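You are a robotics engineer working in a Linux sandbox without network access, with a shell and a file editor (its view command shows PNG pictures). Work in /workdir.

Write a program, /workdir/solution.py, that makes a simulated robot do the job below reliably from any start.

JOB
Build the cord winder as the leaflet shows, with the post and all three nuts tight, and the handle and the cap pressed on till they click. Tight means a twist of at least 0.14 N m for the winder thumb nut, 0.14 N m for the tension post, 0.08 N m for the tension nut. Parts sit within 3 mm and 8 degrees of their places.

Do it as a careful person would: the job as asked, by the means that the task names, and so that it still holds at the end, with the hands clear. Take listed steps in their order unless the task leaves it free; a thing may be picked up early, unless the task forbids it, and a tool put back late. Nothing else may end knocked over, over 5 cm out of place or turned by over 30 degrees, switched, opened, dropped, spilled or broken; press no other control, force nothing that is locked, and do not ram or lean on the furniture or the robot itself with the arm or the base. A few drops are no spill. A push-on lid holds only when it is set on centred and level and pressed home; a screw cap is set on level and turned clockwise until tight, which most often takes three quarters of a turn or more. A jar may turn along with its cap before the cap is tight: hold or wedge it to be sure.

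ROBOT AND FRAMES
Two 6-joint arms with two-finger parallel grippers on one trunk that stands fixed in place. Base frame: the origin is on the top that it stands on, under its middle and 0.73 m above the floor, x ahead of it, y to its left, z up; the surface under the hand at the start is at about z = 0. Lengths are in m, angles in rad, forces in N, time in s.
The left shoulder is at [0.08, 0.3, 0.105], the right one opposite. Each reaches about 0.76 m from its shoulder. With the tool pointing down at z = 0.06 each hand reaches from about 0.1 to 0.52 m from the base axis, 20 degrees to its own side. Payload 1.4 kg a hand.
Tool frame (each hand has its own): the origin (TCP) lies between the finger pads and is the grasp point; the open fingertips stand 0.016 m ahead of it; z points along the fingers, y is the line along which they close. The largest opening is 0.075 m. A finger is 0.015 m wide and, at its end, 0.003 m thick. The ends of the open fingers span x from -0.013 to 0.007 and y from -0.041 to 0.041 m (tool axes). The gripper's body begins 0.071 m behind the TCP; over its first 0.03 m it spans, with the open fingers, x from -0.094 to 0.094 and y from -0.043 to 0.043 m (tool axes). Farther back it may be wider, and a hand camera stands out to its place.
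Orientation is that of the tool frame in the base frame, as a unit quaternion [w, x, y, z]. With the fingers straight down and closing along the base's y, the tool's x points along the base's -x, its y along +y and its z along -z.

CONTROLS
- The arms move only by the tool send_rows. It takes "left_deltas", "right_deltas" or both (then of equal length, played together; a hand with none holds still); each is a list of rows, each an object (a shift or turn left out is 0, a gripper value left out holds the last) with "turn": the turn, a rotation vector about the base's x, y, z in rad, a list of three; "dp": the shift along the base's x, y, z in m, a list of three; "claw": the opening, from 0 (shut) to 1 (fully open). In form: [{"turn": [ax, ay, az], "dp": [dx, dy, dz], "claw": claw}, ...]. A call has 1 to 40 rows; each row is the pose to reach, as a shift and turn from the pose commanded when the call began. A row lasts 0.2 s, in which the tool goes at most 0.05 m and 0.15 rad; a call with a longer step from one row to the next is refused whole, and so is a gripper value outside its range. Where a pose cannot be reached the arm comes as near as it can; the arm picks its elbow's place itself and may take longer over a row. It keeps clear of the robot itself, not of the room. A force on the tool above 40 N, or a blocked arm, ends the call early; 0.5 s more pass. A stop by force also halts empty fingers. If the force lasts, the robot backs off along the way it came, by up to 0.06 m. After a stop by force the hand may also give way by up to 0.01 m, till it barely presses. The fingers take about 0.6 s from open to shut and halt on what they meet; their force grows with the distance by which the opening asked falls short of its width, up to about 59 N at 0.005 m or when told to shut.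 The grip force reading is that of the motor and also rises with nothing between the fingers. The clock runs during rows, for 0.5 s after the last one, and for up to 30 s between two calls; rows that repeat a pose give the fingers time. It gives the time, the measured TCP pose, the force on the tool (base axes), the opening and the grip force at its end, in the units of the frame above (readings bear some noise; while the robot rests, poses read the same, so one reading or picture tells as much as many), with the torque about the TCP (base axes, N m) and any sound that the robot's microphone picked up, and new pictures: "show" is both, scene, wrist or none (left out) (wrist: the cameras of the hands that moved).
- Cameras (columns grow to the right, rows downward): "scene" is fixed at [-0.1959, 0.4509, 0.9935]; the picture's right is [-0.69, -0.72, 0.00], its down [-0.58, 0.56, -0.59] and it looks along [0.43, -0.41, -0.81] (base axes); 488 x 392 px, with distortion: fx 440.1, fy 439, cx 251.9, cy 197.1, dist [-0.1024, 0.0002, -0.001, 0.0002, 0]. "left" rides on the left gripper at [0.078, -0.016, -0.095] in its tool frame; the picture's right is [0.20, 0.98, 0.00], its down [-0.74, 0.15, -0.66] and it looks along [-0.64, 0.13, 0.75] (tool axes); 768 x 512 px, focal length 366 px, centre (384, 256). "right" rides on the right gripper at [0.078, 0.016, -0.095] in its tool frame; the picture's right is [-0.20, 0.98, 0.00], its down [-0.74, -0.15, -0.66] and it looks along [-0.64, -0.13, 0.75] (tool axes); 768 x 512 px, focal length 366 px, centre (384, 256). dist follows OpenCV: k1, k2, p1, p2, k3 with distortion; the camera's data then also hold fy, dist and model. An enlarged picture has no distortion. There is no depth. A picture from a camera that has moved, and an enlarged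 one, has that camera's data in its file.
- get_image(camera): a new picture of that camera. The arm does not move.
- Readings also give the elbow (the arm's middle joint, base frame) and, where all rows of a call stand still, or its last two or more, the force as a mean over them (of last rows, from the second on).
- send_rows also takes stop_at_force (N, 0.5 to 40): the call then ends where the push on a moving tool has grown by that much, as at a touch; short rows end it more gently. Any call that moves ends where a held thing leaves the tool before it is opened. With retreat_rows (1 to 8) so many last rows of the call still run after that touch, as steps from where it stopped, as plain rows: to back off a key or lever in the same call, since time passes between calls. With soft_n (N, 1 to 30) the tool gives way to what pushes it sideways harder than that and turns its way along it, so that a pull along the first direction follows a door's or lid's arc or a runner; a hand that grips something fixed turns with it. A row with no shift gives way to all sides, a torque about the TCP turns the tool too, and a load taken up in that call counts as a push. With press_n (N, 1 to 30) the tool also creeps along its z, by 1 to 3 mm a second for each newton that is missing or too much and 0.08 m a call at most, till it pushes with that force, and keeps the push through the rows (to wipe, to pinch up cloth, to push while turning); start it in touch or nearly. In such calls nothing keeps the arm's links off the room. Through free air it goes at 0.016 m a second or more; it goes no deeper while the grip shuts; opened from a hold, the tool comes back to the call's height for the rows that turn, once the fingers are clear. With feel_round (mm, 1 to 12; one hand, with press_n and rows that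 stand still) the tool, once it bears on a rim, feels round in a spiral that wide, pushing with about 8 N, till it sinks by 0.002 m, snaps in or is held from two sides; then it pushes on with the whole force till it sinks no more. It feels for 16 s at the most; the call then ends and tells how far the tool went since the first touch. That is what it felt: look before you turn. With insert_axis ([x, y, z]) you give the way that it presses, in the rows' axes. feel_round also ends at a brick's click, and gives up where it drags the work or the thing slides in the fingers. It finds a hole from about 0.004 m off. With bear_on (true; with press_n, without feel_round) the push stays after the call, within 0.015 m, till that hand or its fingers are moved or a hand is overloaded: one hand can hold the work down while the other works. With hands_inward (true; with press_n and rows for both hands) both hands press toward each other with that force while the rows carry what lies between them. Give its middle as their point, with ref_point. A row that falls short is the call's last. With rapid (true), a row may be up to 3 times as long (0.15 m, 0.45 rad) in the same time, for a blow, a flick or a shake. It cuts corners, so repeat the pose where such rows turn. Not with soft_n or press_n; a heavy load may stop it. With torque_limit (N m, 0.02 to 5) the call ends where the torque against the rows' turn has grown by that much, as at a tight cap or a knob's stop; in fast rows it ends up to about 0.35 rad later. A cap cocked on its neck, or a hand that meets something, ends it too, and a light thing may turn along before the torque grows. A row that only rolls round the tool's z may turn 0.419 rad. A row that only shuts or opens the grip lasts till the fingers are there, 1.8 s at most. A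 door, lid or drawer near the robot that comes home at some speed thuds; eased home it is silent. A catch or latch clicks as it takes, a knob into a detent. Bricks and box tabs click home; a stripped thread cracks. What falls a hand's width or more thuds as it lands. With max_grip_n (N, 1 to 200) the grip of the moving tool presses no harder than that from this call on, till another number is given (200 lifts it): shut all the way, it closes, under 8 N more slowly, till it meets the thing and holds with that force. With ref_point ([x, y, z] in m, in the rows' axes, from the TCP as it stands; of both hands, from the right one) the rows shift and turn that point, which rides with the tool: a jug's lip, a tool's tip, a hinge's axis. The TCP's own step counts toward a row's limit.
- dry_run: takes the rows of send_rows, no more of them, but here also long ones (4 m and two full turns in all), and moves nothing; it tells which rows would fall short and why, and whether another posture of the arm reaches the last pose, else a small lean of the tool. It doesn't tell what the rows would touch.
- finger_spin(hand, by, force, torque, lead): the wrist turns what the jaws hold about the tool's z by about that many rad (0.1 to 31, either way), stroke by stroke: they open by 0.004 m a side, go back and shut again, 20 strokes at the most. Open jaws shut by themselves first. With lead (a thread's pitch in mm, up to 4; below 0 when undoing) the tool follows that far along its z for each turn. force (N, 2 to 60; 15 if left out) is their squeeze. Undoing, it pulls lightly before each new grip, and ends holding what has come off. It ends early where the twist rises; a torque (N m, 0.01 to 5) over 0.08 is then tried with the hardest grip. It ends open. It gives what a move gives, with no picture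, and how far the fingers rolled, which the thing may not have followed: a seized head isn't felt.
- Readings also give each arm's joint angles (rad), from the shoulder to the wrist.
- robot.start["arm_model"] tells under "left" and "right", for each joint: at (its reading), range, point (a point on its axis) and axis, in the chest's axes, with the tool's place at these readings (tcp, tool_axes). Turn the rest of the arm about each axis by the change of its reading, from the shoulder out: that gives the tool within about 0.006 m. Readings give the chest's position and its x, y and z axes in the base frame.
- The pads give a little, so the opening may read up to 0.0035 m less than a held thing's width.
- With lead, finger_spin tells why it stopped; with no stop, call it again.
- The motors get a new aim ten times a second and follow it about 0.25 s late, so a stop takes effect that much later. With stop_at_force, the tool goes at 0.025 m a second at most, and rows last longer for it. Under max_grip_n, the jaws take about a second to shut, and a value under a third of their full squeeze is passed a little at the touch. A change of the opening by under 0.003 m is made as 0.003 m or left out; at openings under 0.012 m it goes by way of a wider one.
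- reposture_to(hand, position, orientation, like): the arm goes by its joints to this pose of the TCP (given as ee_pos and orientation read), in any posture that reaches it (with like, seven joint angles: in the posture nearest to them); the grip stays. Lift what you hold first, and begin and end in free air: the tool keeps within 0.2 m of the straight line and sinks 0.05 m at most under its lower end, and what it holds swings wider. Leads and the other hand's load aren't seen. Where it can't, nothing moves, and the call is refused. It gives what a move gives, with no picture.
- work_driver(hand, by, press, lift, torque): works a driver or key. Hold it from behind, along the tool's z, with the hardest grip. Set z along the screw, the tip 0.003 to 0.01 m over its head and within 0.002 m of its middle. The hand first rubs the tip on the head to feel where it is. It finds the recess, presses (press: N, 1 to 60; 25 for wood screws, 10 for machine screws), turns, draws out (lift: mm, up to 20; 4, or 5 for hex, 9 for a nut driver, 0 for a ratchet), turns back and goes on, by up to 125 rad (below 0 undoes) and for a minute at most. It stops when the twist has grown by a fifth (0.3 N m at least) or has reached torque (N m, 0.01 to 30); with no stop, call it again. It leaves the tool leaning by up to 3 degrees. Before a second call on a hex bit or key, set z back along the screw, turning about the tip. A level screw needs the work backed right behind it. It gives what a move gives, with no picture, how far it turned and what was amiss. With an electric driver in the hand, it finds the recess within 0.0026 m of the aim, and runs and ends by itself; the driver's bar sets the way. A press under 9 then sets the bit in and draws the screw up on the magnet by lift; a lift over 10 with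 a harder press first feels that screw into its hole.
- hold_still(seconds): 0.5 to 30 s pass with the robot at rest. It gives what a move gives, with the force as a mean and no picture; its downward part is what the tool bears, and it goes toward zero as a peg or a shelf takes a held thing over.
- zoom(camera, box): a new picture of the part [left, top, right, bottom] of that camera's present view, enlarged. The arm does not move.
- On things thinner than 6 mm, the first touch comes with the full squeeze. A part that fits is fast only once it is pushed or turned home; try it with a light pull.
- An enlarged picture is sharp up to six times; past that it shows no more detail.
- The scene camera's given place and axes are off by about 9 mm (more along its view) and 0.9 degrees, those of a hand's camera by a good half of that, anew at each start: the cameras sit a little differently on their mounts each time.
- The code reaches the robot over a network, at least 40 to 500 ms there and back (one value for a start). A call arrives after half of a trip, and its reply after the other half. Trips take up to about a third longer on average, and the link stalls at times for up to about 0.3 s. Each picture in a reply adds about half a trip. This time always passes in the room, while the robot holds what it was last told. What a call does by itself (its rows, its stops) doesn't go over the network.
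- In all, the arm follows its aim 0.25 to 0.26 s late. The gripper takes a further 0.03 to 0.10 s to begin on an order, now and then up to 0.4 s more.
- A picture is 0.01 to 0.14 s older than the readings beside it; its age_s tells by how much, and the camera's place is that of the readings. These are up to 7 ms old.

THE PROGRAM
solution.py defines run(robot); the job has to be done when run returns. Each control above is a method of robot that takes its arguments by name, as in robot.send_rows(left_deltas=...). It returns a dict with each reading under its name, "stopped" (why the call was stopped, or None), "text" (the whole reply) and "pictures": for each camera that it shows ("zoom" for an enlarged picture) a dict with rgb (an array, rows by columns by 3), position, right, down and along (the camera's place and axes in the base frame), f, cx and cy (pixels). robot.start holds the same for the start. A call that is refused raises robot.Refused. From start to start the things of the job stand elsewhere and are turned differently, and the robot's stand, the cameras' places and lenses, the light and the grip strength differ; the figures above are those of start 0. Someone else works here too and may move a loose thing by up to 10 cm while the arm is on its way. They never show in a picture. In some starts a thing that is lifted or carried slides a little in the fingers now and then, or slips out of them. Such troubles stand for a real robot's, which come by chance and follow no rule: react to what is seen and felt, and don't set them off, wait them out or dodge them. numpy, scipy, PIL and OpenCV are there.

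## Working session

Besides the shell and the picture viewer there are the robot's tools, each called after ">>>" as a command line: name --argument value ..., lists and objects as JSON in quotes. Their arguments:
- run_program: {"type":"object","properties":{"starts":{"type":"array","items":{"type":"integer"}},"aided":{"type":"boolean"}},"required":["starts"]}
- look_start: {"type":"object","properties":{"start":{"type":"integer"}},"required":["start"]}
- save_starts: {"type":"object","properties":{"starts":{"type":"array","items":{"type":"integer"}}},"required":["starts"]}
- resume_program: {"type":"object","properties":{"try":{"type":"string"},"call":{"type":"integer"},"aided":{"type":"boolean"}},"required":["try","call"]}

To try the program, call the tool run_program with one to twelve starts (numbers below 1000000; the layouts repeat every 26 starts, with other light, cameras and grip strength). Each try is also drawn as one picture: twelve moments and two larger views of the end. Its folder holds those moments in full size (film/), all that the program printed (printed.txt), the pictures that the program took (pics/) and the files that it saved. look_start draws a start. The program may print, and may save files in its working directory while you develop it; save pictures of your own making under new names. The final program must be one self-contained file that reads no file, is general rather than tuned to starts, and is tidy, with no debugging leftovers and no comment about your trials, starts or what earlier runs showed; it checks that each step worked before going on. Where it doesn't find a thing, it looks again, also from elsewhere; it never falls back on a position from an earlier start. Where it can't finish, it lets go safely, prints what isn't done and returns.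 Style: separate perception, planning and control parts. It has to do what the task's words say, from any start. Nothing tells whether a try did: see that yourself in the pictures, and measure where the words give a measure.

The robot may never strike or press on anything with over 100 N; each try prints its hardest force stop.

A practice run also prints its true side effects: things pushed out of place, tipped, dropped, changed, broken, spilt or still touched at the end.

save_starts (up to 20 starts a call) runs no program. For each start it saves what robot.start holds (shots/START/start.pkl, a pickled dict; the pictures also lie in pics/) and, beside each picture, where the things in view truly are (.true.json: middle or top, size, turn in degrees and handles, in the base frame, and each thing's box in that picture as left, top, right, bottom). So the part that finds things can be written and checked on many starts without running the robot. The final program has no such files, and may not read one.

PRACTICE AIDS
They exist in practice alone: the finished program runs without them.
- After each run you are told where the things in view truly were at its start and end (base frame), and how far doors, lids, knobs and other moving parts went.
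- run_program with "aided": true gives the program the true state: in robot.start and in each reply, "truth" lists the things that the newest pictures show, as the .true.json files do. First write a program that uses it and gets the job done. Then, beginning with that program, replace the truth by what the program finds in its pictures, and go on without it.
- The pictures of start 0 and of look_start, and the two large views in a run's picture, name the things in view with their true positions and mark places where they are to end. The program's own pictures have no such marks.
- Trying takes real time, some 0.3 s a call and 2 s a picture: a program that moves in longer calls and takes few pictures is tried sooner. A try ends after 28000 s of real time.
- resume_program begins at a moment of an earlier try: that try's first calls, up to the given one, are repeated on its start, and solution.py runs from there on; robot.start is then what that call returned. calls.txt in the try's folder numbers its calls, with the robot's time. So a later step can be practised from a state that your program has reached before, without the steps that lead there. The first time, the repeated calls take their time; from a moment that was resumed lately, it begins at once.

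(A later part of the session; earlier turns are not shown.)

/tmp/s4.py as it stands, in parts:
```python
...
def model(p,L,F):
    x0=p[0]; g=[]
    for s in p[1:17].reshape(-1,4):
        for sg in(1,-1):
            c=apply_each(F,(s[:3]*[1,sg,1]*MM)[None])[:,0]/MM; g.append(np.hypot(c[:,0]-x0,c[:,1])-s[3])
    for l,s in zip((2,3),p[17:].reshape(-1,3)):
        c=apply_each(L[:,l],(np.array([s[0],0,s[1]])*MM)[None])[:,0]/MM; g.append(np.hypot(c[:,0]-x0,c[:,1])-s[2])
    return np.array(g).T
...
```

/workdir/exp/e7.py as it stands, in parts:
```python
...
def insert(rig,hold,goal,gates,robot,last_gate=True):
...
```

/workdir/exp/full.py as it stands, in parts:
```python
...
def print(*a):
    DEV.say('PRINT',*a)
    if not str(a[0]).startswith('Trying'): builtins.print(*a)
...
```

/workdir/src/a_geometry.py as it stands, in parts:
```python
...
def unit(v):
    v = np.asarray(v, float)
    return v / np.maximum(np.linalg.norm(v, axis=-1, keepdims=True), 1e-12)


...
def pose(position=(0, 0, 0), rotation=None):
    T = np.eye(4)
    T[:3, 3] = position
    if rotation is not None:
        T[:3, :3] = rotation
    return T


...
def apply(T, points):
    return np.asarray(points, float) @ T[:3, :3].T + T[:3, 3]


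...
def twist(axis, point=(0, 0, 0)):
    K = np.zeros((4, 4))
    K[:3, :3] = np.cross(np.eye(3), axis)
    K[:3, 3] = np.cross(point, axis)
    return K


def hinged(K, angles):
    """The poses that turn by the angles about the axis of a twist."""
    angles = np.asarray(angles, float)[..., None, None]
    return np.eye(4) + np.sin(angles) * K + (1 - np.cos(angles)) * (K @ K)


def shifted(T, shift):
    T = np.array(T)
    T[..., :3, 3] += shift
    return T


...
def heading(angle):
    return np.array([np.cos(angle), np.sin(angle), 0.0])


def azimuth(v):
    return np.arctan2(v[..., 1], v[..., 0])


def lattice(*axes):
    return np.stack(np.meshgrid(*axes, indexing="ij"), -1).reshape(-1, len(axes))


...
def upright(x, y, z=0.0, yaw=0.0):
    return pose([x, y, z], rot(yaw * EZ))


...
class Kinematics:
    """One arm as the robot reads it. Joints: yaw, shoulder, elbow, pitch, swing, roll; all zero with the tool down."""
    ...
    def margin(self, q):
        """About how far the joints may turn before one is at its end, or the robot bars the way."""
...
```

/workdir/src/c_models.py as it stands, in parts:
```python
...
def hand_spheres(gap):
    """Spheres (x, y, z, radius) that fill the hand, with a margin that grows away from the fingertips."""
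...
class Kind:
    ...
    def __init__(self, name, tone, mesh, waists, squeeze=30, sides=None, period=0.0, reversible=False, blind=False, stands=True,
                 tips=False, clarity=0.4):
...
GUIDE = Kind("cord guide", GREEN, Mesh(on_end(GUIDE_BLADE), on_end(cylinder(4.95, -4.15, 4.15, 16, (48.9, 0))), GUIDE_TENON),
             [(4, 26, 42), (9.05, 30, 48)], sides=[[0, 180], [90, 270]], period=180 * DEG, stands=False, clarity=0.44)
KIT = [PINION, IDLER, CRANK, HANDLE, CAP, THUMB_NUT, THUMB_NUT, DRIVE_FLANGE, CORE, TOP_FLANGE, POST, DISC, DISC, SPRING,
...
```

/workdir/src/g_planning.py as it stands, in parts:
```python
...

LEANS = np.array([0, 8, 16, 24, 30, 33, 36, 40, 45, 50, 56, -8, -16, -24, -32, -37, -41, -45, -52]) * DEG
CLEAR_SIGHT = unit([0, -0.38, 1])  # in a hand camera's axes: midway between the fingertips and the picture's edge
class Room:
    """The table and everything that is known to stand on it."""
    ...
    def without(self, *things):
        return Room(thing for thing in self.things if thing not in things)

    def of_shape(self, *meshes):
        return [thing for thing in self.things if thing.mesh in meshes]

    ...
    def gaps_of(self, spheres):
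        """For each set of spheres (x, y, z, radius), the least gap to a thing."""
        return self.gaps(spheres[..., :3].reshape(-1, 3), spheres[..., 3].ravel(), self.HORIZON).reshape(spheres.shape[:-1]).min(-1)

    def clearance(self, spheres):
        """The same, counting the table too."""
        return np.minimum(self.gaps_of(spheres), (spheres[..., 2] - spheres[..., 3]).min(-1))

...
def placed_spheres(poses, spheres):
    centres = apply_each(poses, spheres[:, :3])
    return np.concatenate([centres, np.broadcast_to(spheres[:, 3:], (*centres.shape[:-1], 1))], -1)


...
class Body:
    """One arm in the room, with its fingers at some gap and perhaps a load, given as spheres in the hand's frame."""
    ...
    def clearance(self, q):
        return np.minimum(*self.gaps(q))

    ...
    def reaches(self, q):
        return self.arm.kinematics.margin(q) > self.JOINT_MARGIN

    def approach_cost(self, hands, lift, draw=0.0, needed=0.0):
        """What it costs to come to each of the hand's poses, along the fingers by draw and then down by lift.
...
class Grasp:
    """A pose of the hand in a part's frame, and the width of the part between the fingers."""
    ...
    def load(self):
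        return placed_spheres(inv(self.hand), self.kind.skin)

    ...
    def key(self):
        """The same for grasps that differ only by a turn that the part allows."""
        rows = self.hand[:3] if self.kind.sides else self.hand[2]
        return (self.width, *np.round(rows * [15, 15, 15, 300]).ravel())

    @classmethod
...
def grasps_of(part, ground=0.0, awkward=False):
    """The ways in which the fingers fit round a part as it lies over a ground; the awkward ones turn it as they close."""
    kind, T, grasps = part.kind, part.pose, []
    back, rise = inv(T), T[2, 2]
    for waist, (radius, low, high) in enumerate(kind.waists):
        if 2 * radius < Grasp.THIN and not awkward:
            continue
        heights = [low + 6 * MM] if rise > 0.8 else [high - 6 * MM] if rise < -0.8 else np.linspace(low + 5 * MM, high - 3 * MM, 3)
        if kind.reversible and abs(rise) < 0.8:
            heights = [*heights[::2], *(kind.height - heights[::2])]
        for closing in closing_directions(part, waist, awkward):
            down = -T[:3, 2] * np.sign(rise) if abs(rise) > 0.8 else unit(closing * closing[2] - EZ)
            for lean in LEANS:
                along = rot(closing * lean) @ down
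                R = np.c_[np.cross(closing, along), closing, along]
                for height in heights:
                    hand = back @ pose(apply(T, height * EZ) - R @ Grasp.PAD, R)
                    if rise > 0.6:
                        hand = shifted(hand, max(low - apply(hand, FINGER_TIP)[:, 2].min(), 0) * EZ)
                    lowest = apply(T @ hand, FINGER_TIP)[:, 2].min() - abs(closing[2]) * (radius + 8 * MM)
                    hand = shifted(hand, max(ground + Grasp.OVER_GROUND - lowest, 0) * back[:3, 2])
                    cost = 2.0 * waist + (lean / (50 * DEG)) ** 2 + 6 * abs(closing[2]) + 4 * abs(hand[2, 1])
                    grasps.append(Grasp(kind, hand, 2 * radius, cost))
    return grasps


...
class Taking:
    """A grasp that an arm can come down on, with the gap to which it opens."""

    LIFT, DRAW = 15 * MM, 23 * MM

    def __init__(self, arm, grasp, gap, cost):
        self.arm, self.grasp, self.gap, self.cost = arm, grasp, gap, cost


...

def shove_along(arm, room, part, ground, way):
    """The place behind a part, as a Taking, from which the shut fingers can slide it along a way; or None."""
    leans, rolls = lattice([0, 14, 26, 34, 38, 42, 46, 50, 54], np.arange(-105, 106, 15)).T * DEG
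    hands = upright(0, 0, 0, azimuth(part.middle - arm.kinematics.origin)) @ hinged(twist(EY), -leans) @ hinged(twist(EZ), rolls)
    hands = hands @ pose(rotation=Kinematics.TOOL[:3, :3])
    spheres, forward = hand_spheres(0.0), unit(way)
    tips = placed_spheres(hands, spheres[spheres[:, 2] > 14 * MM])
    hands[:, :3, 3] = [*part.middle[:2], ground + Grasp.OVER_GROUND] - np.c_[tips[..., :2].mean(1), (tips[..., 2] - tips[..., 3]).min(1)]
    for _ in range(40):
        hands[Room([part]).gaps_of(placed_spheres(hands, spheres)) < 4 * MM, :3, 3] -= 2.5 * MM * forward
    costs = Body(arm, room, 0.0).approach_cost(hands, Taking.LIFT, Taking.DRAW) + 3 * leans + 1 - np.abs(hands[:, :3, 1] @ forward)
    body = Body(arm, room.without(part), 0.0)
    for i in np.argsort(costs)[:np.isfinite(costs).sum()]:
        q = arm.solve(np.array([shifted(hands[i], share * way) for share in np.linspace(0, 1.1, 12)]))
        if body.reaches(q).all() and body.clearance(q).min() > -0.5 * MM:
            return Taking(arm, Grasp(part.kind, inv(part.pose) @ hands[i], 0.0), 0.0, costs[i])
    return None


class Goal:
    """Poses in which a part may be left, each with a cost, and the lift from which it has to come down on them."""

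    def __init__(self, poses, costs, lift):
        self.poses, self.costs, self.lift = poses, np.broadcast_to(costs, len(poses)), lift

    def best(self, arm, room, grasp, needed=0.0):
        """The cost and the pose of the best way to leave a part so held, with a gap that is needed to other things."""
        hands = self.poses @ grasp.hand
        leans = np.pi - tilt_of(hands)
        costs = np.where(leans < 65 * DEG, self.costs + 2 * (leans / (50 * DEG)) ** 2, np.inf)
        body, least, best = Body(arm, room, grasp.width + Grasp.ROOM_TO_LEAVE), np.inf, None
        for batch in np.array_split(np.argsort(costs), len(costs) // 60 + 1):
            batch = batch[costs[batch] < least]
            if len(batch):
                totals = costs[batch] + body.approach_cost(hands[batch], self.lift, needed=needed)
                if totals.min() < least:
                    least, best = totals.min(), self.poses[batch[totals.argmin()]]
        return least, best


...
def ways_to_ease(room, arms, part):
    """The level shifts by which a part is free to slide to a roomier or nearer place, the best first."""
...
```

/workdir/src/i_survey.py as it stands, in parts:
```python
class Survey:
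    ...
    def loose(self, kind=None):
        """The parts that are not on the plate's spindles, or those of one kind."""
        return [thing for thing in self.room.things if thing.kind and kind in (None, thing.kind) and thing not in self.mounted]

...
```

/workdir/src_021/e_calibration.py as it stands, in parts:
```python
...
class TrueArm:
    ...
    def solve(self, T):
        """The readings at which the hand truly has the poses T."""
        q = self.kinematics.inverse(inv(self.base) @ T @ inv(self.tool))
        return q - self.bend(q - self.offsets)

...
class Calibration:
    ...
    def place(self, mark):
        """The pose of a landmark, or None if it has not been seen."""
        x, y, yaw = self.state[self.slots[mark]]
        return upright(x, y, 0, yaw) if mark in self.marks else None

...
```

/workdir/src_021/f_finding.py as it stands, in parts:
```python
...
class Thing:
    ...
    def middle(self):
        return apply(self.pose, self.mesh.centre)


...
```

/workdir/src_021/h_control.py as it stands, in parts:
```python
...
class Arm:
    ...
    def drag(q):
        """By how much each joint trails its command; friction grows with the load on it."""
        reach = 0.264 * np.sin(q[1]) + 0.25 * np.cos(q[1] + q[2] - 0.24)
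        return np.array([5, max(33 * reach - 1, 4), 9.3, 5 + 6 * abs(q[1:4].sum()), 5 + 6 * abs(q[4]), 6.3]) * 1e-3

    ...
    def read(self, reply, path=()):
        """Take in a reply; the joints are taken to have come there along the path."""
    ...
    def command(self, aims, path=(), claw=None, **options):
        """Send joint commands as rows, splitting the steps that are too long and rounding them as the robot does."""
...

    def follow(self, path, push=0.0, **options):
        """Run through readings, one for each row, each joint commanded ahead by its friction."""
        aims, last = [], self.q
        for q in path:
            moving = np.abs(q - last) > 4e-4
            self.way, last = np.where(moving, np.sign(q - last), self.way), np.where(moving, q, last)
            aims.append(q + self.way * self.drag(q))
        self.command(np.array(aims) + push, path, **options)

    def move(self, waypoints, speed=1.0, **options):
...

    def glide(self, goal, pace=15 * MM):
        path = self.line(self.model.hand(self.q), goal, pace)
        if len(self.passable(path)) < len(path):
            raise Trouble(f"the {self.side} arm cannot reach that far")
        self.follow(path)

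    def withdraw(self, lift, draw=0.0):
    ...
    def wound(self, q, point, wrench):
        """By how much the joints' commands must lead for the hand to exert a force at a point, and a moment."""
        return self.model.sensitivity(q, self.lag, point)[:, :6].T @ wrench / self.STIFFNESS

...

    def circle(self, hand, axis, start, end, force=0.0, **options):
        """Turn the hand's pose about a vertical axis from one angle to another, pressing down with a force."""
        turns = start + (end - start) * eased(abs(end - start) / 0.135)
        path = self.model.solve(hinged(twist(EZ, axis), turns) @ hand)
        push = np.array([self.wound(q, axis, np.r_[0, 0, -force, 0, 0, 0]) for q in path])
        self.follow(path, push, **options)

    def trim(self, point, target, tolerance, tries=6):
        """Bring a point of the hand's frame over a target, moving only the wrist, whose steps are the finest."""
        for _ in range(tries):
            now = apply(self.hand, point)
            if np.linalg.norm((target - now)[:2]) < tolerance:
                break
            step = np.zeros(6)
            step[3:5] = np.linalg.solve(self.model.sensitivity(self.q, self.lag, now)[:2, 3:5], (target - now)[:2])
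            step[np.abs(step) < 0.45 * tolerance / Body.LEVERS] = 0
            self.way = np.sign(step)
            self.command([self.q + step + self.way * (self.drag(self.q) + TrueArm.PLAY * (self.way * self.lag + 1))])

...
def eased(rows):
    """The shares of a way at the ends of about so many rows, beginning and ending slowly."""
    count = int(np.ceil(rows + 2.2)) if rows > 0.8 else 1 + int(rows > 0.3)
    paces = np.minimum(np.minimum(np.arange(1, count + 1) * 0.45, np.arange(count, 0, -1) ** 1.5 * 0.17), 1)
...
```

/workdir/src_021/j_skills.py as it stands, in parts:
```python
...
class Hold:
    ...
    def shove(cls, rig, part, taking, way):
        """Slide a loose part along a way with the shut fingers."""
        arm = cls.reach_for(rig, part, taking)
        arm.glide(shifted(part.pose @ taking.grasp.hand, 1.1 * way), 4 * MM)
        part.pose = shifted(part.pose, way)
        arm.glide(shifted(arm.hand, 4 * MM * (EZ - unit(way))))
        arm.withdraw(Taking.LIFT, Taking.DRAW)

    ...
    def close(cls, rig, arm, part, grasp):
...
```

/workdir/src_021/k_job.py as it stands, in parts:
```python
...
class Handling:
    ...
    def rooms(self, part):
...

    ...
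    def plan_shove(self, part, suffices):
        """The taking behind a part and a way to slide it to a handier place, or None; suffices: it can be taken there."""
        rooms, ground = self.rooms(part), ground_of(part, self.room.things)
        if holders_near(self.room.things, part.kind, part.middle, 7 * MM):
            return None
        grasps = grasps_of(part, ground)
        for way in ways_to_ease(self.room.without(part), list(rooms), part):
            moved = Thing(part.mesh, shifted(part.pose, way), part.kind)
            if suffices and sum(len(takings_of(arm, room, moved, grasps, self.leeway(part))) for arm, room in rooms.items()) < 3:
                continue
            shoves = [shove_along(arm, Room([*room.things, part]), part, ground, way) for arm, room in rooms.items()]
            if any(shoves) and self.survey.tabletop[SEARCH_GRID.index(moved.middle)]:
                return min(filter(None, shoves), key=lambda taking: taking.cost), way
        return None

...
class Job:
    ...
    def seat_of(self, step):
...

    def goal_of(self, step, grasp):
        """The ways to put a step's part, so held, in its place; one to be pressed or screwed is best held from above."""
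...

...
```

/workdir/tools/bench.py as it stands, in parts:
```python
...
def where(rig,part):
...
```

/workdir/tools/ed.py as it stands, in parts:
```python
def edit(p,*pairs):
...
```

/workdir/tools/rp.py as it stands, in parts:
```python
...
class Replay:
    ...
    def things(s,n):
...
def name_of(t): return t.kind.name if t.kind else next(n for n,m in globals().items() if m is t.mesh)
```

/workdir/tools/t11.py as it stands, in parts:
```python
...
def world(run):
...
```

```bash
cd /workdir && cat > /tmp/d2.py <<'E'
import sys; sys.argv=['x']; __name__='y'
exec(open('/workdir/tools/bench.py').read())
P=builtins.print
rig,job=world('022_start50'); part=job.survey.loose(GUIDE)[0]
rig.room.things=[t for t in rig.room.things if not t.kind or t is part]
arm=rig.arms['right'].model; room=job.handling.rooms(part)[arm]
P(part.pose[:3,3]*1e3, azimuth(part.pose[:3,0])/DEG, azimuth(part.middle-arm.kinematics.origin)/DEG, where(rig,part))
leans=np.arange(30,91,5)
for h in (36,46,52):
  P('h',h)
  for ang in range(0,360,15):
    closing=part.pose[:3,:3]@heading(ang*DEG); H=[]
    for lean in leans*DEG:
        along=rot(closing*lean)@-EZ; R=np.c_[np.cross(closing,along),closing,along]
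        H.append(pose(apply(part.pose,h*MM*EZ)-R@Grasp.PAD,R))
    for lean in -leans*DEG:
        along=rot(closing*lean)@-EZ; R=np.c_[np.cross(closing,along),closing,along]
        H.append(pose(apply(part.pose,h*MM*EZ)-R@Grasp.PAD,R))
    c=Body(arm,room,25*MM).approach_cost(np.array(H),Taking.LIFT,Taking.DRAW)
    L=np.r_[leans,-leans]
    if np.isfinite(c).any(): P('  ',ang,[(int(l),round(x,1)) for l,x in zip(L,c) if x<np.inf])
E
python /tmp/d2.py | sed 's/np.float64//g'
```

```text
[ 707.9 -290.    12.5] -37.61717501580347 0.8825119878169114 [ 708 -290   41] r 648 near BOARD:-4
h 36
   105 [(-50, (1.2)), (-55, (0.7))]
   120 [(-50, (0.8)), (-55, (0.6))]
   135 [(-45, (2.3)), (-50, (0.8)), (-55, (0.6))]
   150 [(-50, (1.1)), (-55, (0.7))]
   165 [(-55, (1.4))]
h 46
   105 [(-50, (1.5)), (-55, (0.7))]
   120 [(-50, (0.9)), (-55, (0.6)), (-60, (0.5))]
   135 [(-50, (0.9)), (-55, (0.6)), (-60, (0.5))]
   150 [(-50, (1.3)), (-55, (0.7)), (-60, (0.5))]
   165 [(-55, (1.8)), (-60, (0.8))]
h 52
   90 [(-60, (1.0))]
   105 [(-50, (1.7)), (-55, (0.8)), (-60, (0.6))]
   120 [(-50, (0.9)), (-55, (0.6)), (-60, (0.5))]
   135 [(-50, (0.9)), (-55, (0.6)), (-60, (0.5))]
   150 [(-50, (1.4)), (-55, (0.7)), (-60, (0.5))]
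   165 [(-55, (2.2)), (-60, (0.9))]
```

```bash
cd /workdir && grep -n "def fit_load" -A34 src/f_finding.py | cut -d- -f2- ; grep -n "def refit_part" -A22 src/f_finding.py | cut -d- -f2-; grep -n "def margin" -A22 src/a_geometry.py | cut -d- -f2-
```

```text
344:def fit_load(view, picture, kind, hand):
    """Fit a part between the fingers, given the pose that the hand should have in the part's frame."""
    to_camera = inv(view.arm.mount)

    def fit_near(prior, shift, turn):
        hinge = carry(prior[:3, 3] - apply(to_camera, Grasp.PAD))
        spread = hinge @ in_axes(to_camera[:3, :3], spread_of([shift, 0.3 * MM, shift], [0.5 * DEG, turn, 0.5 * DEG])) @ hinge.T
        spread += in_axes(prior[:3, :3], spread_of(0, [0, 0, 6 * DEG * (kind is not GUIDE)]))
        return fit_closely(picture, kind.mesh, prior, prior, spread, view.hand_parts)

    fit = fit_near(to_camera @ inv(hand), 1.2 * MM, 2 * DEG)
    window = picture.around(kind.mesh, apply(fit.pose, kind.mesh.centre), 14 * MM, kind.mesh.pitches[0])
    pixels = max(4, int(1.8 * MM / kind.mesh.pitches[0]))
    for turns in ([0], [-24, -16, -8, 8, 16, 24]):
        slips = [to_camera @ shifted(turned(inv(hand), turn * DEG * EY, Grasp.PAD), [x * MM, 0, z * MM])
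                 for turn, x, z in lattice(turns, [-4, 0, 4], [0, 4])]
        _, T = max((slide(window, kind.mesh, T, pixels, view.hand_parts, 100) for T in slips), key=lambda item: item[0])
        slipped = fit_near(to_camera @ inv(Grasp.centred(inv(view.arm.mount @ T))), 3 * MM, (5 if any(turns) else 2) * DEG)
        fit = slipped if slipped.support > max(fit.support + 0.08, 0.32) else fit
    return fit
305:def refit_part(view, picture, part, radius, things, doubt):
    """Fit a part that should be within a radius of where it was, turned much as it was, and as high within a doubt."""
    back, mesh, R = inv(view.camera), part.mesh, view.camera[:3, :3].T
    window = picture.around(mesh, apply(back, part.middle), radius, mesh.pitches[0])
    pixels, others = int(radius * window.f / apply(back, part.middle)[2]), hiding(view, things, part.middle, mesh.size)
    fits = []
    for rise in (0, -2 * doubt, 2 * doubt):
        T = along_sight(view, part.pose, part.middle, rise)
        slid = slide_search(window, mesh, back @ T, pixels, others)[1]
        T = turned(slid, swing_between(slid[:3, 2], R @ T[:3, 2]), apply(slid, mesh.centre))
        fits.append(fit_closely(picture, mesh, T, T, in_axes(R, spread_of(6 * MM, [1.5 * DEG, 1.5 * DEG, 8 * DEG])), others))
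    fit = max(fits, key=lambda fit: fit.support)
    seen = Thing(mesh, view.camera @ fit.pose, part.kind)
    DEV.say('  refit sup %.2f' % fit.support, (seen.middle - part.middle) * 1e3, 'doubt %.1f' % (doubt * 1e3))  #DEV
    fit.pose = back @ with_depth_mended(view, seen, (part.middle - seen.middle)[2], doubt)
    return fit


def with_depth_mended(view, part, rise, doubt):
    """A part's pose, moved along the line of sight by the share of a rise, known within a doubt, that the view leaves open."""
    drop = (view.camera[:3, 3] - part.middle)[2]
    error = drop * 0.2 * MM / max(part.kind.waists[:, 0].max(), 0.5 * part.mesh.size)
    return along_sight(view, part.pose, part.middle, rise * error ** 2 / (error ** 2 + doubt ** 2))
253:    def margin(self, q):
        """About how far the joints may turn before one is at its end, or the robot bars the way."""
        guards = apply_each(self.forward(q), self.GUARD[:, :3])
        shoulder = np.linalg.norm(np.maximum(guards - self.origin, [-np.inf, -np.inf, 0]), axis=-1)
        gaps = shoulder - self.GUARD[:, 3]
        barred = np.linalg.norm((q[..., None, :] - self.barred) * [1, 1, 1, 0.6, 0.5, 0.3], axis=-1) - 0.08
        stretch = (q[..., 2:3] - self.STRETCHED) / 4
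        return np.nan_to_num(np.concatenate([q - self.lower, self.upper - q, 4 * gaps, barred, stretch], -1).min(-1), nan=-1.0)
```

```bash
cd /workdir && cat > /tmp/d3.py <<'E'
import sys; sys.argv=['x']; __name__='y'
exec(open('/workdir/tools/bench.py').read())
P=builtins.print
rig,job=world('022_start42'); part=job.survey.loose(TOP_FLANGE)[0]
arm=rig.arms['right'].model; room0=job.handling.rooms(part)[arm]
P(where(rig,part)); 
for t in rig.room.things:
    if np.linalg.norm((t.middle-part.middle)[:2])<0.25: P('  ',name_of(t),np.round(t.middle*1e3))
W=ways_to_ease(room0,[a.model for a in rig.arms.values()],part); P(len(W),np.round(W[:,:2]*1e3).astype(int).tolist())
room=Room([*room0.things,part]); ground=0
leans, rolls = lattice([38, 42, 46, 50, 54,58,62,66], np.arange(-120, 121, 15)).T * DEG
for way in (heading(105*DEG),heading(-105*DEG),heading(120*DEG),heading(-120*DEG)):
    hands = upright(0, 0, 0, azimuth(part.middle - arm.kinematics.origin)) @ hinged(twist(EY), -leans) @ hinged(twist(EZ), rolls)
    hands = hands @ pose(rotation=Kinematics.TOOL[:3, :3])
    spheres, forward = hand_spheres(0.0), unit(way)
    tips = placed_spheres(hands, spheres[spheres[:, 2] > 14 * MM])
    hands[:, :3, 3] = [*part.middle[:2], ground + Grasp.OVER_GROUND] - np.c_[tips[..., :2].mean(1), (tips[..., 2] - tips[..., 3]).min(1)]
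    for _ in range(40):
        hands[Room([part]).gaps_of(placed_spheres(hands, spheres)) < 4 * MM, :3, 3] -= 2.5 * MM * forward
    B=Body(arm, room, 0.0); q=arm.solve(hands); m=arm.kinematics.margin(q); c=B.approach_cost(hands, Taking.LIFT, Taking.DRAW)
    cl=room.clearance(placed_spheres(hands,spheres))
    P(np.round(way,2),[(round(l/DEG),round(r/DEG),round(float(mm),3),round(float(x*1e3)),round(float(cc),1)) for l,r,mm,x,cc in zip(leans,rolls,m,cl,c) if mm>0.0 and x>-3e-3])
E
python /tmp/d3.py | sed 's/np.float64//g'
```

```text
[ 788 -283    6] r 729 near 
   cord guide [ 657. -352.   41.]
   thumb nut [ 581. -356.   19.]
   top flange [ 788. -283.    6.]
   drive flange [ 664. -134.    6.]
   BOARD [ 553. -336.   12.]
   CONE [815. -81.  82.]
   CONE [833. -92.  82.]
   CONE [ 880. -158.   82.]
   CONE [ 894. -172.   82.]
   CONE [ 926. -170.   82.]
   CONE [ 943. -181.   82.]
43 [[-85, 0], [-82, 22], [-82, -22], [-74, 42], [-65, 0], [-63, 17], [-63, -17], [-60, 60], [-56, 32], [-56, -32], [-60, -60], [-45, 0], [-43, -12], [-46, -46], [-46, 46], [-43, 12], [-39, -22], [-43, -74], [-39, 22], [-42, 74], [-32, -32], [-33, -56], [-32, 32], [-32, 56], [-25, 0], [-24, -6], [-24, 6], [-23, -39], [-22, -12], [-22, 12], [-22, 39], [-22, -82], [-18, -18], [-18, 18], [-17, -63], [-22, 82], [-13, -22], [-17, 63], [-12, 22], [-12, -43], [-12, 43], [-6, -24], [-6, 24]]
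[-0.3  1.   0. ] [(58, 90, 0.027, -1, inf), (62, 75, 0.069, -1, inf)]
[-0.3 -1.   0. ] [(58, 90, 0.019, 1, inf)]
[-0.5  0.9  0. ] []
[-0.5 -0.9  0. ] []
```

```bash
cd /workdir && python - <<'E'
exec(open('/workdir/tools/ed.py').read())
edit('g_planning.py',
("-32, -37, -41, -45, -52]) * DEG","-32, -37, -41, -45, -51, -58]) * DEG"),
('''    """The ways in which the fingers fit round a part as it lies over a ground; the awkward ones turn it as they close."""''',
 '''    """The ways in which the fingers fit round a part over a ground; awkward ones turn it or hold it off centre."""'''),
("""    back, rise = inv(T), T[2, 2]
""","""    back, rise = inv(T), T[2, 2]
    asides = np.array([0, 3, -4, 5.5] if awkward and abs(rise) > 0.8 else [0]) * MM
"""),
("""                for height in heights:
                    hand = back @ pose(apply(T, height * EZ) - R @ Grasp.PAD, R)
""","""                for height, aside in itertools.product(heights, asides):
                    hand = back @ pose(apply(T, height * EZ) - R @ (Grasp.PAD + aside * EX), R)
"""),
("""                    grasps.append(Grasp(kind, hand, 2 * radius, cost))
""","""                    grasps.append(Grasp(kind, hand, 2 * radius, cost + (aside / (3 * MM)) ** 2))
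"""),
("""        rows = self.hand[:3] if self.kind.sides else self.hand[2]
        return (self.width, *np.round(rows * [15, 15, 15, 300]).ravel())
""","""        rows = self.hand[:3] if self.kind.sides else self.hand[2]
        return (self.width, *np.round(rows * [15, 15, 15, 300]).ravel())
"""),
(("def shove_along(","class Goal:"),'''def shove_along(arm, room, part, ground, way, on_top):
    """The place behind or on top of a part, as a Taking, from which the shut fingers can slide it along a way; or None."""
    leans, rolls = lattice([0, 14, 26, 34, 38, 42, 46, 50, 53, 56, 59], np.arange(-105, 106, 15)).T * DEG
    hands = upright(0, 0, 0, azimuth(part.middle - arm.kinematics.origin)) @ hinged(twist(EY), -leans) @ hinged(twist(EZ), rolls)
    hands = hands @ pose(rotation=Kinematics.TOOL[:3, :3])
    spheres, forward = hand_spheres(0.0), unit(way)
    tips = placed_spheres(hands, spheres[spheres[:, 2] > 14 * MM])
    hands[:, :3, 3] = [*part.middle[:2], ground + Grasp.OVER_GROUND] - np.c_[tips[..., :2].mean(1), (tips[..., 2] - tips[..., 3]).min(1)]
    gap, step = (MM, MM * EZ) if on_top else (4 * MM, -2 * MM * forward)
    stuck = np.arange(len(hands))
    while len(stuck := stuck[Room([part]).gaps_of(placed_spheres(hands[stuck], spheres)) < gap]):
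        hands[stuck, :3, 3] += step
    body = Body(arm, room.without(part), 0.0)
    costs = (body if on_top else Body(arm, room, 0.0)).approach_cost(hands, Taking.LIFT, Taking.DRAW)
    costs += 3 * leans + 1 - np.abs(hands[:, :3, 1] @ forward)
    for i in np.argsort(costs)[:np.isfinite(costs).sum()]:
        q = arm.solve(np.array([shifted(hands[i], share * way) for share in np.linspace(0, 1.1, 12)]))
        if body.reaches(q).all() and body.clearance(q).min() > -0.5 * MM:
            return Taking(arm, Grasp(part.kind, inv(part.pose) @ hands[i], 0.0), 0.0, costs[i], 4.0 * on_top)
    return None


'''),
('''    """A grasp that an arm can come down on, with the gap to which it opens."""''','''    """A grasp that an arm can come down on, with the gap to which it opens and the force with which it presses down."""'''),
("""    def __init__(self, arm, grasp, gap, cost):
        self.arm, self.grasp, self.gap, self.cost = arm, grasp, gap, cost
""","""    def __init__(self, arm, grasp, gap, cost, press=0.0):
        self.arm, self.grasp, self.gap, self.cost, self.press = arm, grasp, gap, cost, press
"""))
edit('h_control.py',
("""    def follow(self, path, push=0.0, **options):
        \"\"\"Run through readings, one for each row, each joint commanded ahead by its friction.\"\"\"
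""","""    def follow(self, path, press=0.0, **options):
        \"\"\"Run through readings, one for each row, each joint commanded ahead by its friction and by a downward press.\"\"\"
"""),
("""            aims.append(q + self.way * self.drag(q))
        self.command(np.array(aims) + push, path, **options)
""","""            lead = self.wound(q, apply(self.model.hand(q), Grasp.PAD), np.r_[-press * EZ, 0, 0, 0]) if press else 0.0
            aims.append(q + self.way * self.drag(q) + lead)
        self.command(np.array(aims), path, **options)
"""),
("""    def glide(self, goal, pace=15 * MM):
""","""    def glide(self, goal, pace=15 * MM, press=0.0):
"""),
("""arm cannot reach that far")
        self.follow(path)
""","""arm cannot reach that far")
        self.follow(path, press)
"""),
(("    def circle(","    def trim("),'''    def circle(self, hand, axis, start, end, press=0.0):
        """Turn the hand's pose about a vertical axis from one angle to another."""
        turns = start + (end - start) * eased(abs(end - start) / 0.135)
        self.follow(self.model.solve(hinged(twist(EZ, axis), turns) @ hand), press)

'''))
edit('j_skills.py',
("""        arm.glide(shifted(part.pose @ taking.grasp.hand, 1.1 * way), 4 * MM)
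        part.pose = shifted(part.pose, way)
        arm.glide(shifted(arm.hand, 4 * MM * (EZ - unit(way))))
""","""        for share in (0, 1.1) if taking.press else (1.1,):
            arm.glide(shifted(part.pose @ taking.grasp.hand, share * way), 4 * MM, taking.press)
        part.pose = shifted(part.pose, way)
        arm.glide(shifted(arm.hand, 4 * MM * (EZ - unit(way) * (not taking.press))))
"""))
edit('k_job.py',
("""            shoves = [shove_along(arm, Room([*room.things, part]), part, ground, way) for arm, room in rooms.items()]
""","""            shoves = [shove_along(arm, Room([*room.things, part]), part, ground, way, on_top) for arm, room in rooms.items()]
"""),
("""        for way in ways_to_ease(self.room.without(part), list(rooms), part):
""","""        for way, on_top in itertools.product(ways_to_ease(self.room.without(part), list(rooms), part), (False, True)):
"""))
edit('c_models.py',
("""             [(4, 26, 42), (9.05, 30, 48)], sides=[[0, 180], [90, 270]], period""","""             [(4, 26, 42), (9.05, 30, 48), (9.6, 37, 48)], sides=[[0, 180], [90, 270], [69, 111, 249, 291]], period"""))
edit('f_finding.py',
("""6 * DEG * (kind is not GUIDE)]))""","""6 * DEG * (kind is not GUIDE or max(abs(hand[:2, 1])) < 0.98)]))"""))
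E
grep -n "circle(\|\.follow(" src/*.py | cut -c1-170; cat exp/survey_only.py; sed -n 1,200p exp/full.py | cut -c1-220
```

```text
src/a_geometry.py:143:def full_circle(count):
src/b_mesh.py:9:    angles = full_circle(count)
src/b_mesh.py:63:    return across_flats / 2 / np.cos(wrap(full_circle(count) + np.pi / 6, np.pi / 3))
src/b_mesh.py:180:    wire, phases = 0.9 * MM, hinged(twist(EZ), full_circle(6))
src/d_picture.py:77:        return [sure * np.maximum((xx - yy) * np.float32(np.cos(a)) + 2 * xy * np.float32(np.sin(a)), 0) ** 2 for a in full_circle(8)]
src/f_finding.py:163:    return max(hinged(twist(EZ), full_circle(CRANK_TEETH)), key=evidence)
src/f_finding.py:183:    return full_circle(steps)[:steps // 2 if kind.reversible else steps]
src/f_finding.py:230:        yield hinged(twist(EZ, apply(T, kind.mesh.centre)), full_circle(int(8 + 16 * np.sin(tilt)))) @ T
src/g_planning.py:230:    directions = [unit(np.cross(R[:, 2], heading(angle))) for angle in full_circle(24)]
src/g_planning.py:280:    offsets = np.array([pose(leeway * heading(angle)) for angle in full_circle(6)])
src/g_planning.py:349:    ways = np.array([[0, 0, 0], *(length * MM * heading(angle) for angle in full_circle(24) for length in (25, 45, 65, 85))])
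src/g_planning.py:379:    TURNS, LIFT = hinged(twist(EZ), full_circle(12)), 35 * MM
src/h_control.py:134:        self.follow(path, **options)
src/h_control.py:150:        self.follow(path, press)
src/h_control.py:158:            self.follow(path)
src/h_control.py:189:    def circle(self, hand, axis, start, end, press=0.0):
src/h_control.py:192:        self.follow(self.model.solve(hinged(twist(EZ, axis), turns) @ hand), press)
src/j_skills.py:250:            arm.circle(hand, self.axis, at, arc[1])
src/j_skills.py:260:                arm.circle(hand, self.axis, at, start)
src/j_skills.py:283:            self.arm.circle(hand, self.axis, start, end, force)
src/j_skills.py:297:            arm.follow(arm.model.solve(turned(hand, angle * EZ)[None]))
src/k_job.py:280:        turns = np.pi + np.arange(-75, 76, 7.5) * DEG if kind is CRANK else np.array([0, np.pi]) if kind is GUIDE else full_circle(24)
def _build(self):
    DEV.step(self,STEPS[0]); self.rig.look(self.rig.working or self.rig.arms['right'])
Job.build=_build
# development wrapper: logs to log.txt, prints little
import os,time,traceback,builtins,pickle
KN={'crank wheel':CRANK,'idler gear':IDLER,'reel pinion':PINION,'drive flange':DRIVE_FLANGE,'reel core':CORE,'top flange':TOP_FLANGE,'tension disc':DISC,'tension spring':SPRING,'cord guide':GUIDE,'winder thumb nut':THUMB
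MESHES={n:m for n,m in globals().items() if isinstance(m,Mesh)}
def freeze(things): return [(t.kind.name if t.kind else next(n for n,m in MESHES.items() if m is t.mesh),np.float32(t.pose)) for t in things]
class DEV:
    U6=np.array([1e3]*3+[1/DEG]*3); robot=None; f=None; job=None; pics=0
    def say(*a):
        if DEV.f: builtins.print('%4d'%(DEV.robot._n-1),*[np.round(x,2 if np.abs(x).max()<1 else 1) if isinstance(x,(float,np.floating,np.ndarray)) else x for x in a],file=DEV.f,flush=True)
    def view(rig,v): v.n=DEV.robot._n-1; DEV.robot.note('view',side=v.side,q=v.q,lag=v.lag,gap=v.gap,mount=v.arm.mount,errors=v.arm.errors.copy(),things=freeze(rig.room.things),plate=rig.calibration.plate)
    def note(tag,v,part=None,fit=None,**kw): DEV.robot.note(tag,view=v.n,errors=v.arm.errors.copy(),kind=part and part.kind.name,pose=part and part.pose,fit=fit and (fit.pose,fit.support,fit.visible),**kw)
    def true(arm,kind,near):
        c=[th for th in arm.reply.get('truth',[]) if KN.get(th['name']) is kind]
        return min(c,key=lambda th:np.linalg.norm(th['centre']-near)) if c else None
    def tz(hold):
        m=apply(hold.pose,hold.kind.mesh.centre); th=DEV.true(hold.arm,hold.kind,m)
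        return '' if th is None else 'true z %.0f (est %.1f) tilt %d yaw %d'%(th['centre'][2]*1e3,m[2]*1e3,th['tilt'],th['yaw'])
    def gate(hold,gate,k,e0,e1,droop): DEV.say('  gate %.1f try %d droop %.1f'%(gate*1e3,k,droop*1e3),e0*1e3,e1*1e3,hold.arm.force,DEV.tz(hold))
    def hover(hold,seat,planned): DEV.say('  hover lean %.0f gap %.1f'%(hold.grasp.lean/DEG,hold.arm.gap*1e3),difference(seat,planned)*DEV.U6,DEV.tz(hold))
    def keyed(hold,flats): DEV.say('  keyed flats %.0f flange %.0f'%(flats/DEG%60,azimuth(hold.pose[:3,0])/DEG%60),DEV.tz(hold),'pinion',[t['yaw']%60 for t in hold.arm.reply.get('truth',[]) if 'pinion' in t['name']])
    def stroke(s,hand,end): DEV.say('  stroke tw %.2f lag %.1f dz %.1f gap %.1f'%(s.arm.twist,(s.angle_of(hand,end)-end)/DEG,(s.arm.hand[2,3]-hand[2,3])*1e3,s.arm.gap*1e3),s.arm.force,DEV.tz(s.hold),s.arm.heard)
    def twisted(s,hand,a): DEV.say('   twist %.2f at %.1f lag %.1f'%(s.arm.twist,a/DEG,(s.angle_of(hand,a)-a)/DEG),s.arm.force,DEV.tz(s.hold),s.arm.heard)
    def found(scan,part,g,new):
        f=DEV.fits[part.kind]; ok=scan.bears_out(part,f.support); DEV.say('  found' if ok and new else '  reject',part.kind.name,part.middle*1e3,'tilt %.0f sup %.2f vis %.2f'%(tilt_of(part.pose)/DEG,f.support,f.visible),
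    def inspected(v,part,fits,poll):
        DEV.say(' inspect',part.kind.name,v.side,part.middle*1e3,' '.join('%.0f/z%.0f/%.2f/%.2f'%(tilt_of(v.camera@f.pose)/DEG,part.kind.bottom(v.camera@f.pose)*1e3,f.support,f.evidence/fits[0].evidence) for f in fits[:5
    def checked(v,step,fit,miss,shown): DEV.say(' check sup %.2f vis %.2f'%(fit.support,fit.visible),miss*DEV.U6); DEV.note('check',v,Thing(step.kind.mesh,shown,step.kind),fit,step=step.name)
    def surveyed(job): DEV.say('surveyed; missing',[k.name for k in job.survey.missing()],len(job.survey.loose()),'cpu %.0f'%time.process_time())
    def step(job,step): DEV.say('STEP',step.name,'t %.0f cpu %.0f'%(max(a.reply['clock'] for a in job.rig.arms.values()),time.process_time()))
def print(*a):
    DEV.say('PRINT',*a)
    if not str(a[0]).startswith('Trying'): builtins.print(*a)
real_run=run
def run(robot):
    np.set_printoptions(suppress=True,linewidth=200); DEV.robot=dev.Recorder(robot); DEV.f=open('log.txt','w')
    try: real_run(DEV.robot)
    except Exception: DEV.say('CRASH',traceback.format_exc()); traceback.print_exc(limit=-2)
    import resource; builtins.print('cpu %.0f mem %d'%(time.process_time(),resource.getrusage(0).ru_maxrss//1024))
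```

```bash
cd /workdir && (time python tools/t11.py 0 022_start39 022_start42 ) 2>&1 | cut -c1-260 | tail -30 &
cd /workdir; (time python tools/t11.py 0 022_start49 022_start50 ) 2>&1 | cut -c1-260 | tail -30; wait
```

```text
022_start39   reel pinion (2s): aside tension post R 90 | 3.3 (R, 16)
  crank handle (3s): 12.9 (R, 97) lay | 7.3 (R, 54)
  top flange (2s): inf None | shove top flange R [-85.   0.   0.] 50.0 | 5.0 (R, 37)
  tension post (6s): 9.4 (R, 90) lay | 6.9 (R, 45)
  tension spring (2s): inf None | shove tension spring R [-82. -22.   0.] 42.0 | 5.2 (R, 37)
022_start42   crank handle (3s): 9.8 (R, 82) lay | 6.9 (L, 45)
  top flange (15s): inf None | shove top flange R [-74.  42.   0.] 53.0 | inf None | shove top flange R [-74.  42.   0.] 38.0 | 4.6 (R, 37)
  tension post (2s): 11.0 (R, 106) lay | 7.0 (R, 45)

real	0m50.135s
user	0m48.943s
sys	0m0.451s
022_start49   reel pinion (3s): aside thumb nut R 8 | 3.2 (R, 16)
  tension post (3s): 11.4 (R, 114) lay | 6.9 (R, 45)
  tension spring (2s): inf None | shove tension spring R [-60. -60.   0.] 14.0 | 3.6 (R, 16)
  tension nut (1s): inf None | shove tension nut R [-82.  22.   0.] 46.0 | 6.7 (R, 37)
022_start50   reel pinion (3s): aside tension post R 90 | 3.2 (R, 16)
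  cord guide (36s): 25.3 (R, 51) lay | 2.8 (R, 8)

real	1m1.323s
user	0m59.891s
sys	0m0.343s
```

```bash
cd /workdir && cat > /tmp/d2.py <<'E'
import sys; sys.argv=['x']; __name__='y'
exec(open('/workdir/tools/bench.py').read())
P=builtins.print
rig,job=world('022_start50'); part=job.survey.loose(GUIDE)[0]; st=STEPS[14]
for s in STEPS[:14]:
    p=min(job.survey.loose(s.kind),key=lambda p:-p.pose[2,2]*s.place[2,2]); p.pose=job.seat_of(s)@upright(0,0,0,np.pi*(s.kind is CRANK)); job.placed[s]=p; job.survey.mounted.add(p)
seat=job.seat_of(st); P(seat[:3,3]*1e3,azimuth(seat[:3,0])/DEG)
for side in('right','left'):
  arm=rig.arms[side].model; room=job.handling.rooms(part)[arm]
  for ang in (0,52,69,90,111,128):
    closing=heading(ang*DEG); out=[]
    for lean in (-65,-58,-54,-51,-45,-40,-30,30,40,45,51,54,58,65):
        along=rot(closing*lean*DEG)@-EZ; R=np.c_[np.cross(closing,along),closing,along]
        g=Grasp(GUIDE,pose(43*MM*EZ-R@Grasp.PAD,R),19*MM); c=job.goal_of(st,g).best(arm,room,g)[0]
        if c<np.inf: out.append((lean,round(float(c),1)))
    P(side,ang,out)
rig,job=world('022_start49'); part=job.survey.loose(SPRING)[0]; P(where(rig,part),apply(inv(rig.room.of_shape(BOARD)[0].pose),part.middle)*1e3,azimuth(rig.room.of_shape(BOARD)[0].pose[:3,0])/DEG)
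E
python /tmp/d2.py | sed 's/np.float64//g'; grep -n "spring\|board" runs/022_start49/log.txt | head; python - <<'E'
import pickle
d=open('/workdir/runs/022_start49/log.pkl','rb')
import sys; sys.path.insert(0,'/workdir/tools')
n=0;seen={}
try:
  while True:
    x=pickle.load(d)
    for y in (x if isinstance(x,(tuple,list)) else [x]):
        if isinstance(y,dict):
            for z in [y,*[v for v in y.values() if isinstance(v,dict)]]:
                for t in z.get('truth',[]): seen[t['name']]=t
except EOFError: pass
for k in seen:
    if 'spring' in k or 'board' in k or 'tray' in k: print(seen[k])
E
```

```text
[ 429.8 -180.     2. ] -45.442347122495875
right 0 [(-58, 2.9), (-54, 2.5), (-51, 2.3), (-45, 1.8), (-40, 1.5), (-30, 1.0)]
right 52 [(-54, 2.7), (-51, 2.4), (-45, 2.0), (-40, 1.6), (-30, 1.1), (30, 1.1), (40, 1.6), (45, 2.0), (51, 2.4), (54, 2.7)]
right 69 [(-40, 3.2), (-30, 1.4), (30, 1.4), (40, 2.9)]
right 90 []
right 111 []
right 128 [(-30, 1.0)]
left 0 []
left 52 []
left 69 []
left 90 []
left 111 []
left 128 []
[ 582 -402   10] r 532 near BOARD:-0,flange:42 [ 99.1 -79.4  10.4] -46.25871164223248
1:  12   board sup 0.71 vis 0.94 True [-5.2  3.5 -1.7  0.3  0.2 -0.3]
2:  12   board sup 0.00 vis 0.00 True [ 0.  0.  0. -0.  0. -0.]
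3:  12   board sup 0.76 vis 0.76 True [-1.8  1.  -1.3 -0.5  0.2  0.1]
4:  12   board sup 0.00 vis 0.00 True [ 0.  0.  0.  0. -0. -0.]
5:  14   board sup 0.77 vis 1.00 True [-5.   0.2 -2.4  0.5 -0.   0. ]
6:  16   board sup 0.81 vis 0.90 True [-0.5  1.2 -0.8 -0.2  0.7 -0. ]
7:  19   board sup 0.84 vis 1.00 True [-2.4  0.4 -1.  -0.7 -0.2  0.1]
8:  22   board sup 0.80 vis 1.00 True [-0.03  0.   -0.34 -0.02 -0.01 -0.04]
9:  25   board sup 0.81 vis 0.82 True [-2.8 -0.   0.8 -0.2  0.   0. ]
10:  27   board sup 0.78 vis 1.00 True [-0.9 -0.9 -1.2 -0.1  0.2 -0.1]
{'name': 'tension spring', 'centre': [0.588, -0.392, 0.007], 'size': [0.009, 0.01, 0.014], 'yaw': -125.0, 'tilt': 0, 'foot_top_z': [0.0, 0.014]}
{'name': 'winder parts board', 'centre': [0.576, -0.267, 0.013], 'size': [0.185, 0.226, 0.025], 'yaw': -45.0, 'tilt': 0, 'foot_top_z': [0.0, 0.025]}
```

```bash
cd /workdir && cat tools/rp.py | head -60; ls runs/021_start14 runs/021_start14/pics | head -12; ls runs/021_start14/pics | tail -30 | tr '\n' ' '; tail -5 runs/021_start14/printed.txt
```

```text
# replay helpers
import sys; sys.path.insert(0,'/workdir/tools')
import dev,numpy as np,glob,pickle,time
dev.one_thread()
np.set_printoptions(suppress=True,linewidth=200,precision=1)
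dev.load_src(globals())
class _D:
    def __getattr__(s,k): return lambda *a,**kw:None
DEV=_D()
KBN={k.name:k for k in KIT}
class Replay:
    def __init__(s,run):
        s.run=run if '/' in run else '/workdir/runs/'+run; s.L=dev.read_log(s.run); s.F=dev.pic_files(s.run)
        s.start=s.L[0][3]
        for p in s.start['pictures'].values(): p['rgb']=np.zeros((512,768,3),np.uint8)
        s.views={n:kw for n,name,kw,r,t in s.L if name=='note:view'}
        s.calls={n:(name,kw,r) for n,name,kw,r,t in s.L if not name.startswith('note')}
    def notes(s,tag): return [(n,kw) for n,name,kw,r,t in s.L if name=='note:'+tag]
    def last_view(s,n,side=None): return max(m for m,v in s.views.items() if m<=n and side in(None,v['side']))
    def arm(s,n,side=None,errors=None):
        v=s.views[s.last_view(n,side)]; A=TrueArm(v['side'],s.start); A.set_errors(v['errors'] if errors is None else errors); A.mount=v['mount']; return A
    def things(s,n):
        return [Thing(KBN[k].mesh,T.astype(float),KBN[k]) if k in KBN else Thing(globals()[k],T.astype(float)) for k,T in s.views[s.last_view(n)]['things']]
    def pic(s,n):
        cam=next(iter(s.calls[n][2]['pictures'])); p=dict(s.calls[n][2]['pictures'][cam]); p['rgb']=cv2.imread(s.F[n,cam])[:,:,::-1].copy(); return Picture(p)
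    def view(s,n,errors=None):
        n=s.last_view(n); v=s.views[n]; return View(s.arm(n,errors=errors),v['q'],v['lag'],v['gap'],s.pic(n))
    def hand(s,n,side):
        A=s.arm(n,side); return A.hand(A.kinematics.from_reply(s.calls[n][2]))
def name_of(t): return t.kind.name if t.kind else next(n for n,m in globals().items() if m is t.mesh)
runs/021_start14:
calls.txt
film
film.png
pics
printed.txt
solution.py

runs/021_start14/pics:
000_left.json
000_left.png
000_right.json
884_right.json 884_right.png 885_zoom.json 885_zoom.png 887_right.json 887_right.png 970_right.json 970_right.png 971_zoom.json 971_zoom.png 973_right.json 973_right.png 974_zoom.json 974_zoom.png 976_right.json 976_right.png 977_zoom.json 977_zoom.png 986_right.json 986_right.png 987_zoom.json 987_zoom.png 992_right.json 992_right.png 993_zoom.json 993_zoom.png 997_right.json 997_right.png 998_zoom.json 998_zoom.png Trying again, as the idler gear does not go down
Trying again, as the idler gear does not go down
Trying again, as the idler gear does not go down
The cord winder is built.
```

```bash
cd /workdir && cat > /tmp/h1.py <<'E'
import glob,json,numpy as np,cv2,sys
exec(open('/workdir/tools/rp.py').read())
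# best views of the empty guide holder in runs 021 (board pose from 022 survey)
out=[]
for L in (14,15,17,18,19,20,21):
    R=Replay('022_start%d'%(L+26)); B=[t for t in R.things(10**6) if t.mesh is BOARD][0].pose; p=apply(B,np.array([74,75,24.7])*MM)
    fs=sorted(glob.glob('runs/021_start%d/pics/*.json'%L),key=lambda f:int(f.split('/')[-1].split('_')[0]))[-34:]
    for f in fs:
        j=json.load(open(f)); 
        if L==14 and f==fs[0]: print(j)
        try: d=p-np.array(j['position']); c=np.array([d@np.array(j[k]) for k in('right','down','along')])
        except Exception as e: print(j); raise
        im=cv2.imread(f[:-5]+'.png'); u=j['cx']+j['f']*c[0]/c[2]; v=j['cy']+j['f']*c[1]/c[2]; s=j['f']/c[2]*1e-3
        if c[2]>0 and 10<u<im.shape[1]-10 and 10<v<im.shape[0]-10: out.append((s,f,cv2.resize(cv2.getRectSubPix(im,(int(70*s),int(70*s)),(u,v)),(330,330),interpolation=cv2.INTER_CUBIC)))
out.sort(key=lambda o:-o[0]); print([(round(o[0],1),o[1][9:]) for o in out[:8]])
cv2.imwrite('v/holder.png',np.vstack([np.hstack([o[2] for o in out[i:i+4]]) for i in (0,4)]))
E
python /tmp/h1.py 2>&1 | tail -5 | cut -c1-700
```

```text
{'position': [0.3742, -0.2653, 0.1911], 'right': [0.8461, -0.5319, -0.0369], 'down': [-0.3807, -0.6512, 0.6565], 'along': [-0.3732, -0.5414, -0.7534], 'f': 1084.3, 'cx': 358.8, 'cy': 402.5, 'age_s': 0.036}
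[(np.float64(6.4), 'start19/pics/946_zoom.json'), (np.float64(6.1), 'start15/pics/1018_zoom.json'), (np.float64(6.1), 'start21/pics/989_zoom.json'), (np.float64(5.9), 'start14/pics/1076_zoom.json'), (np.float64(5.5), 'start20/pics/1035_zoom.json'), (np.float64(5.4), 'start19/pics/942_zoom.json'), (np.float64(5.3), 'start21/pics/985_zoom.json'), (np.float64(5.3), 'start20/pics/1032_zoom.json')]
```

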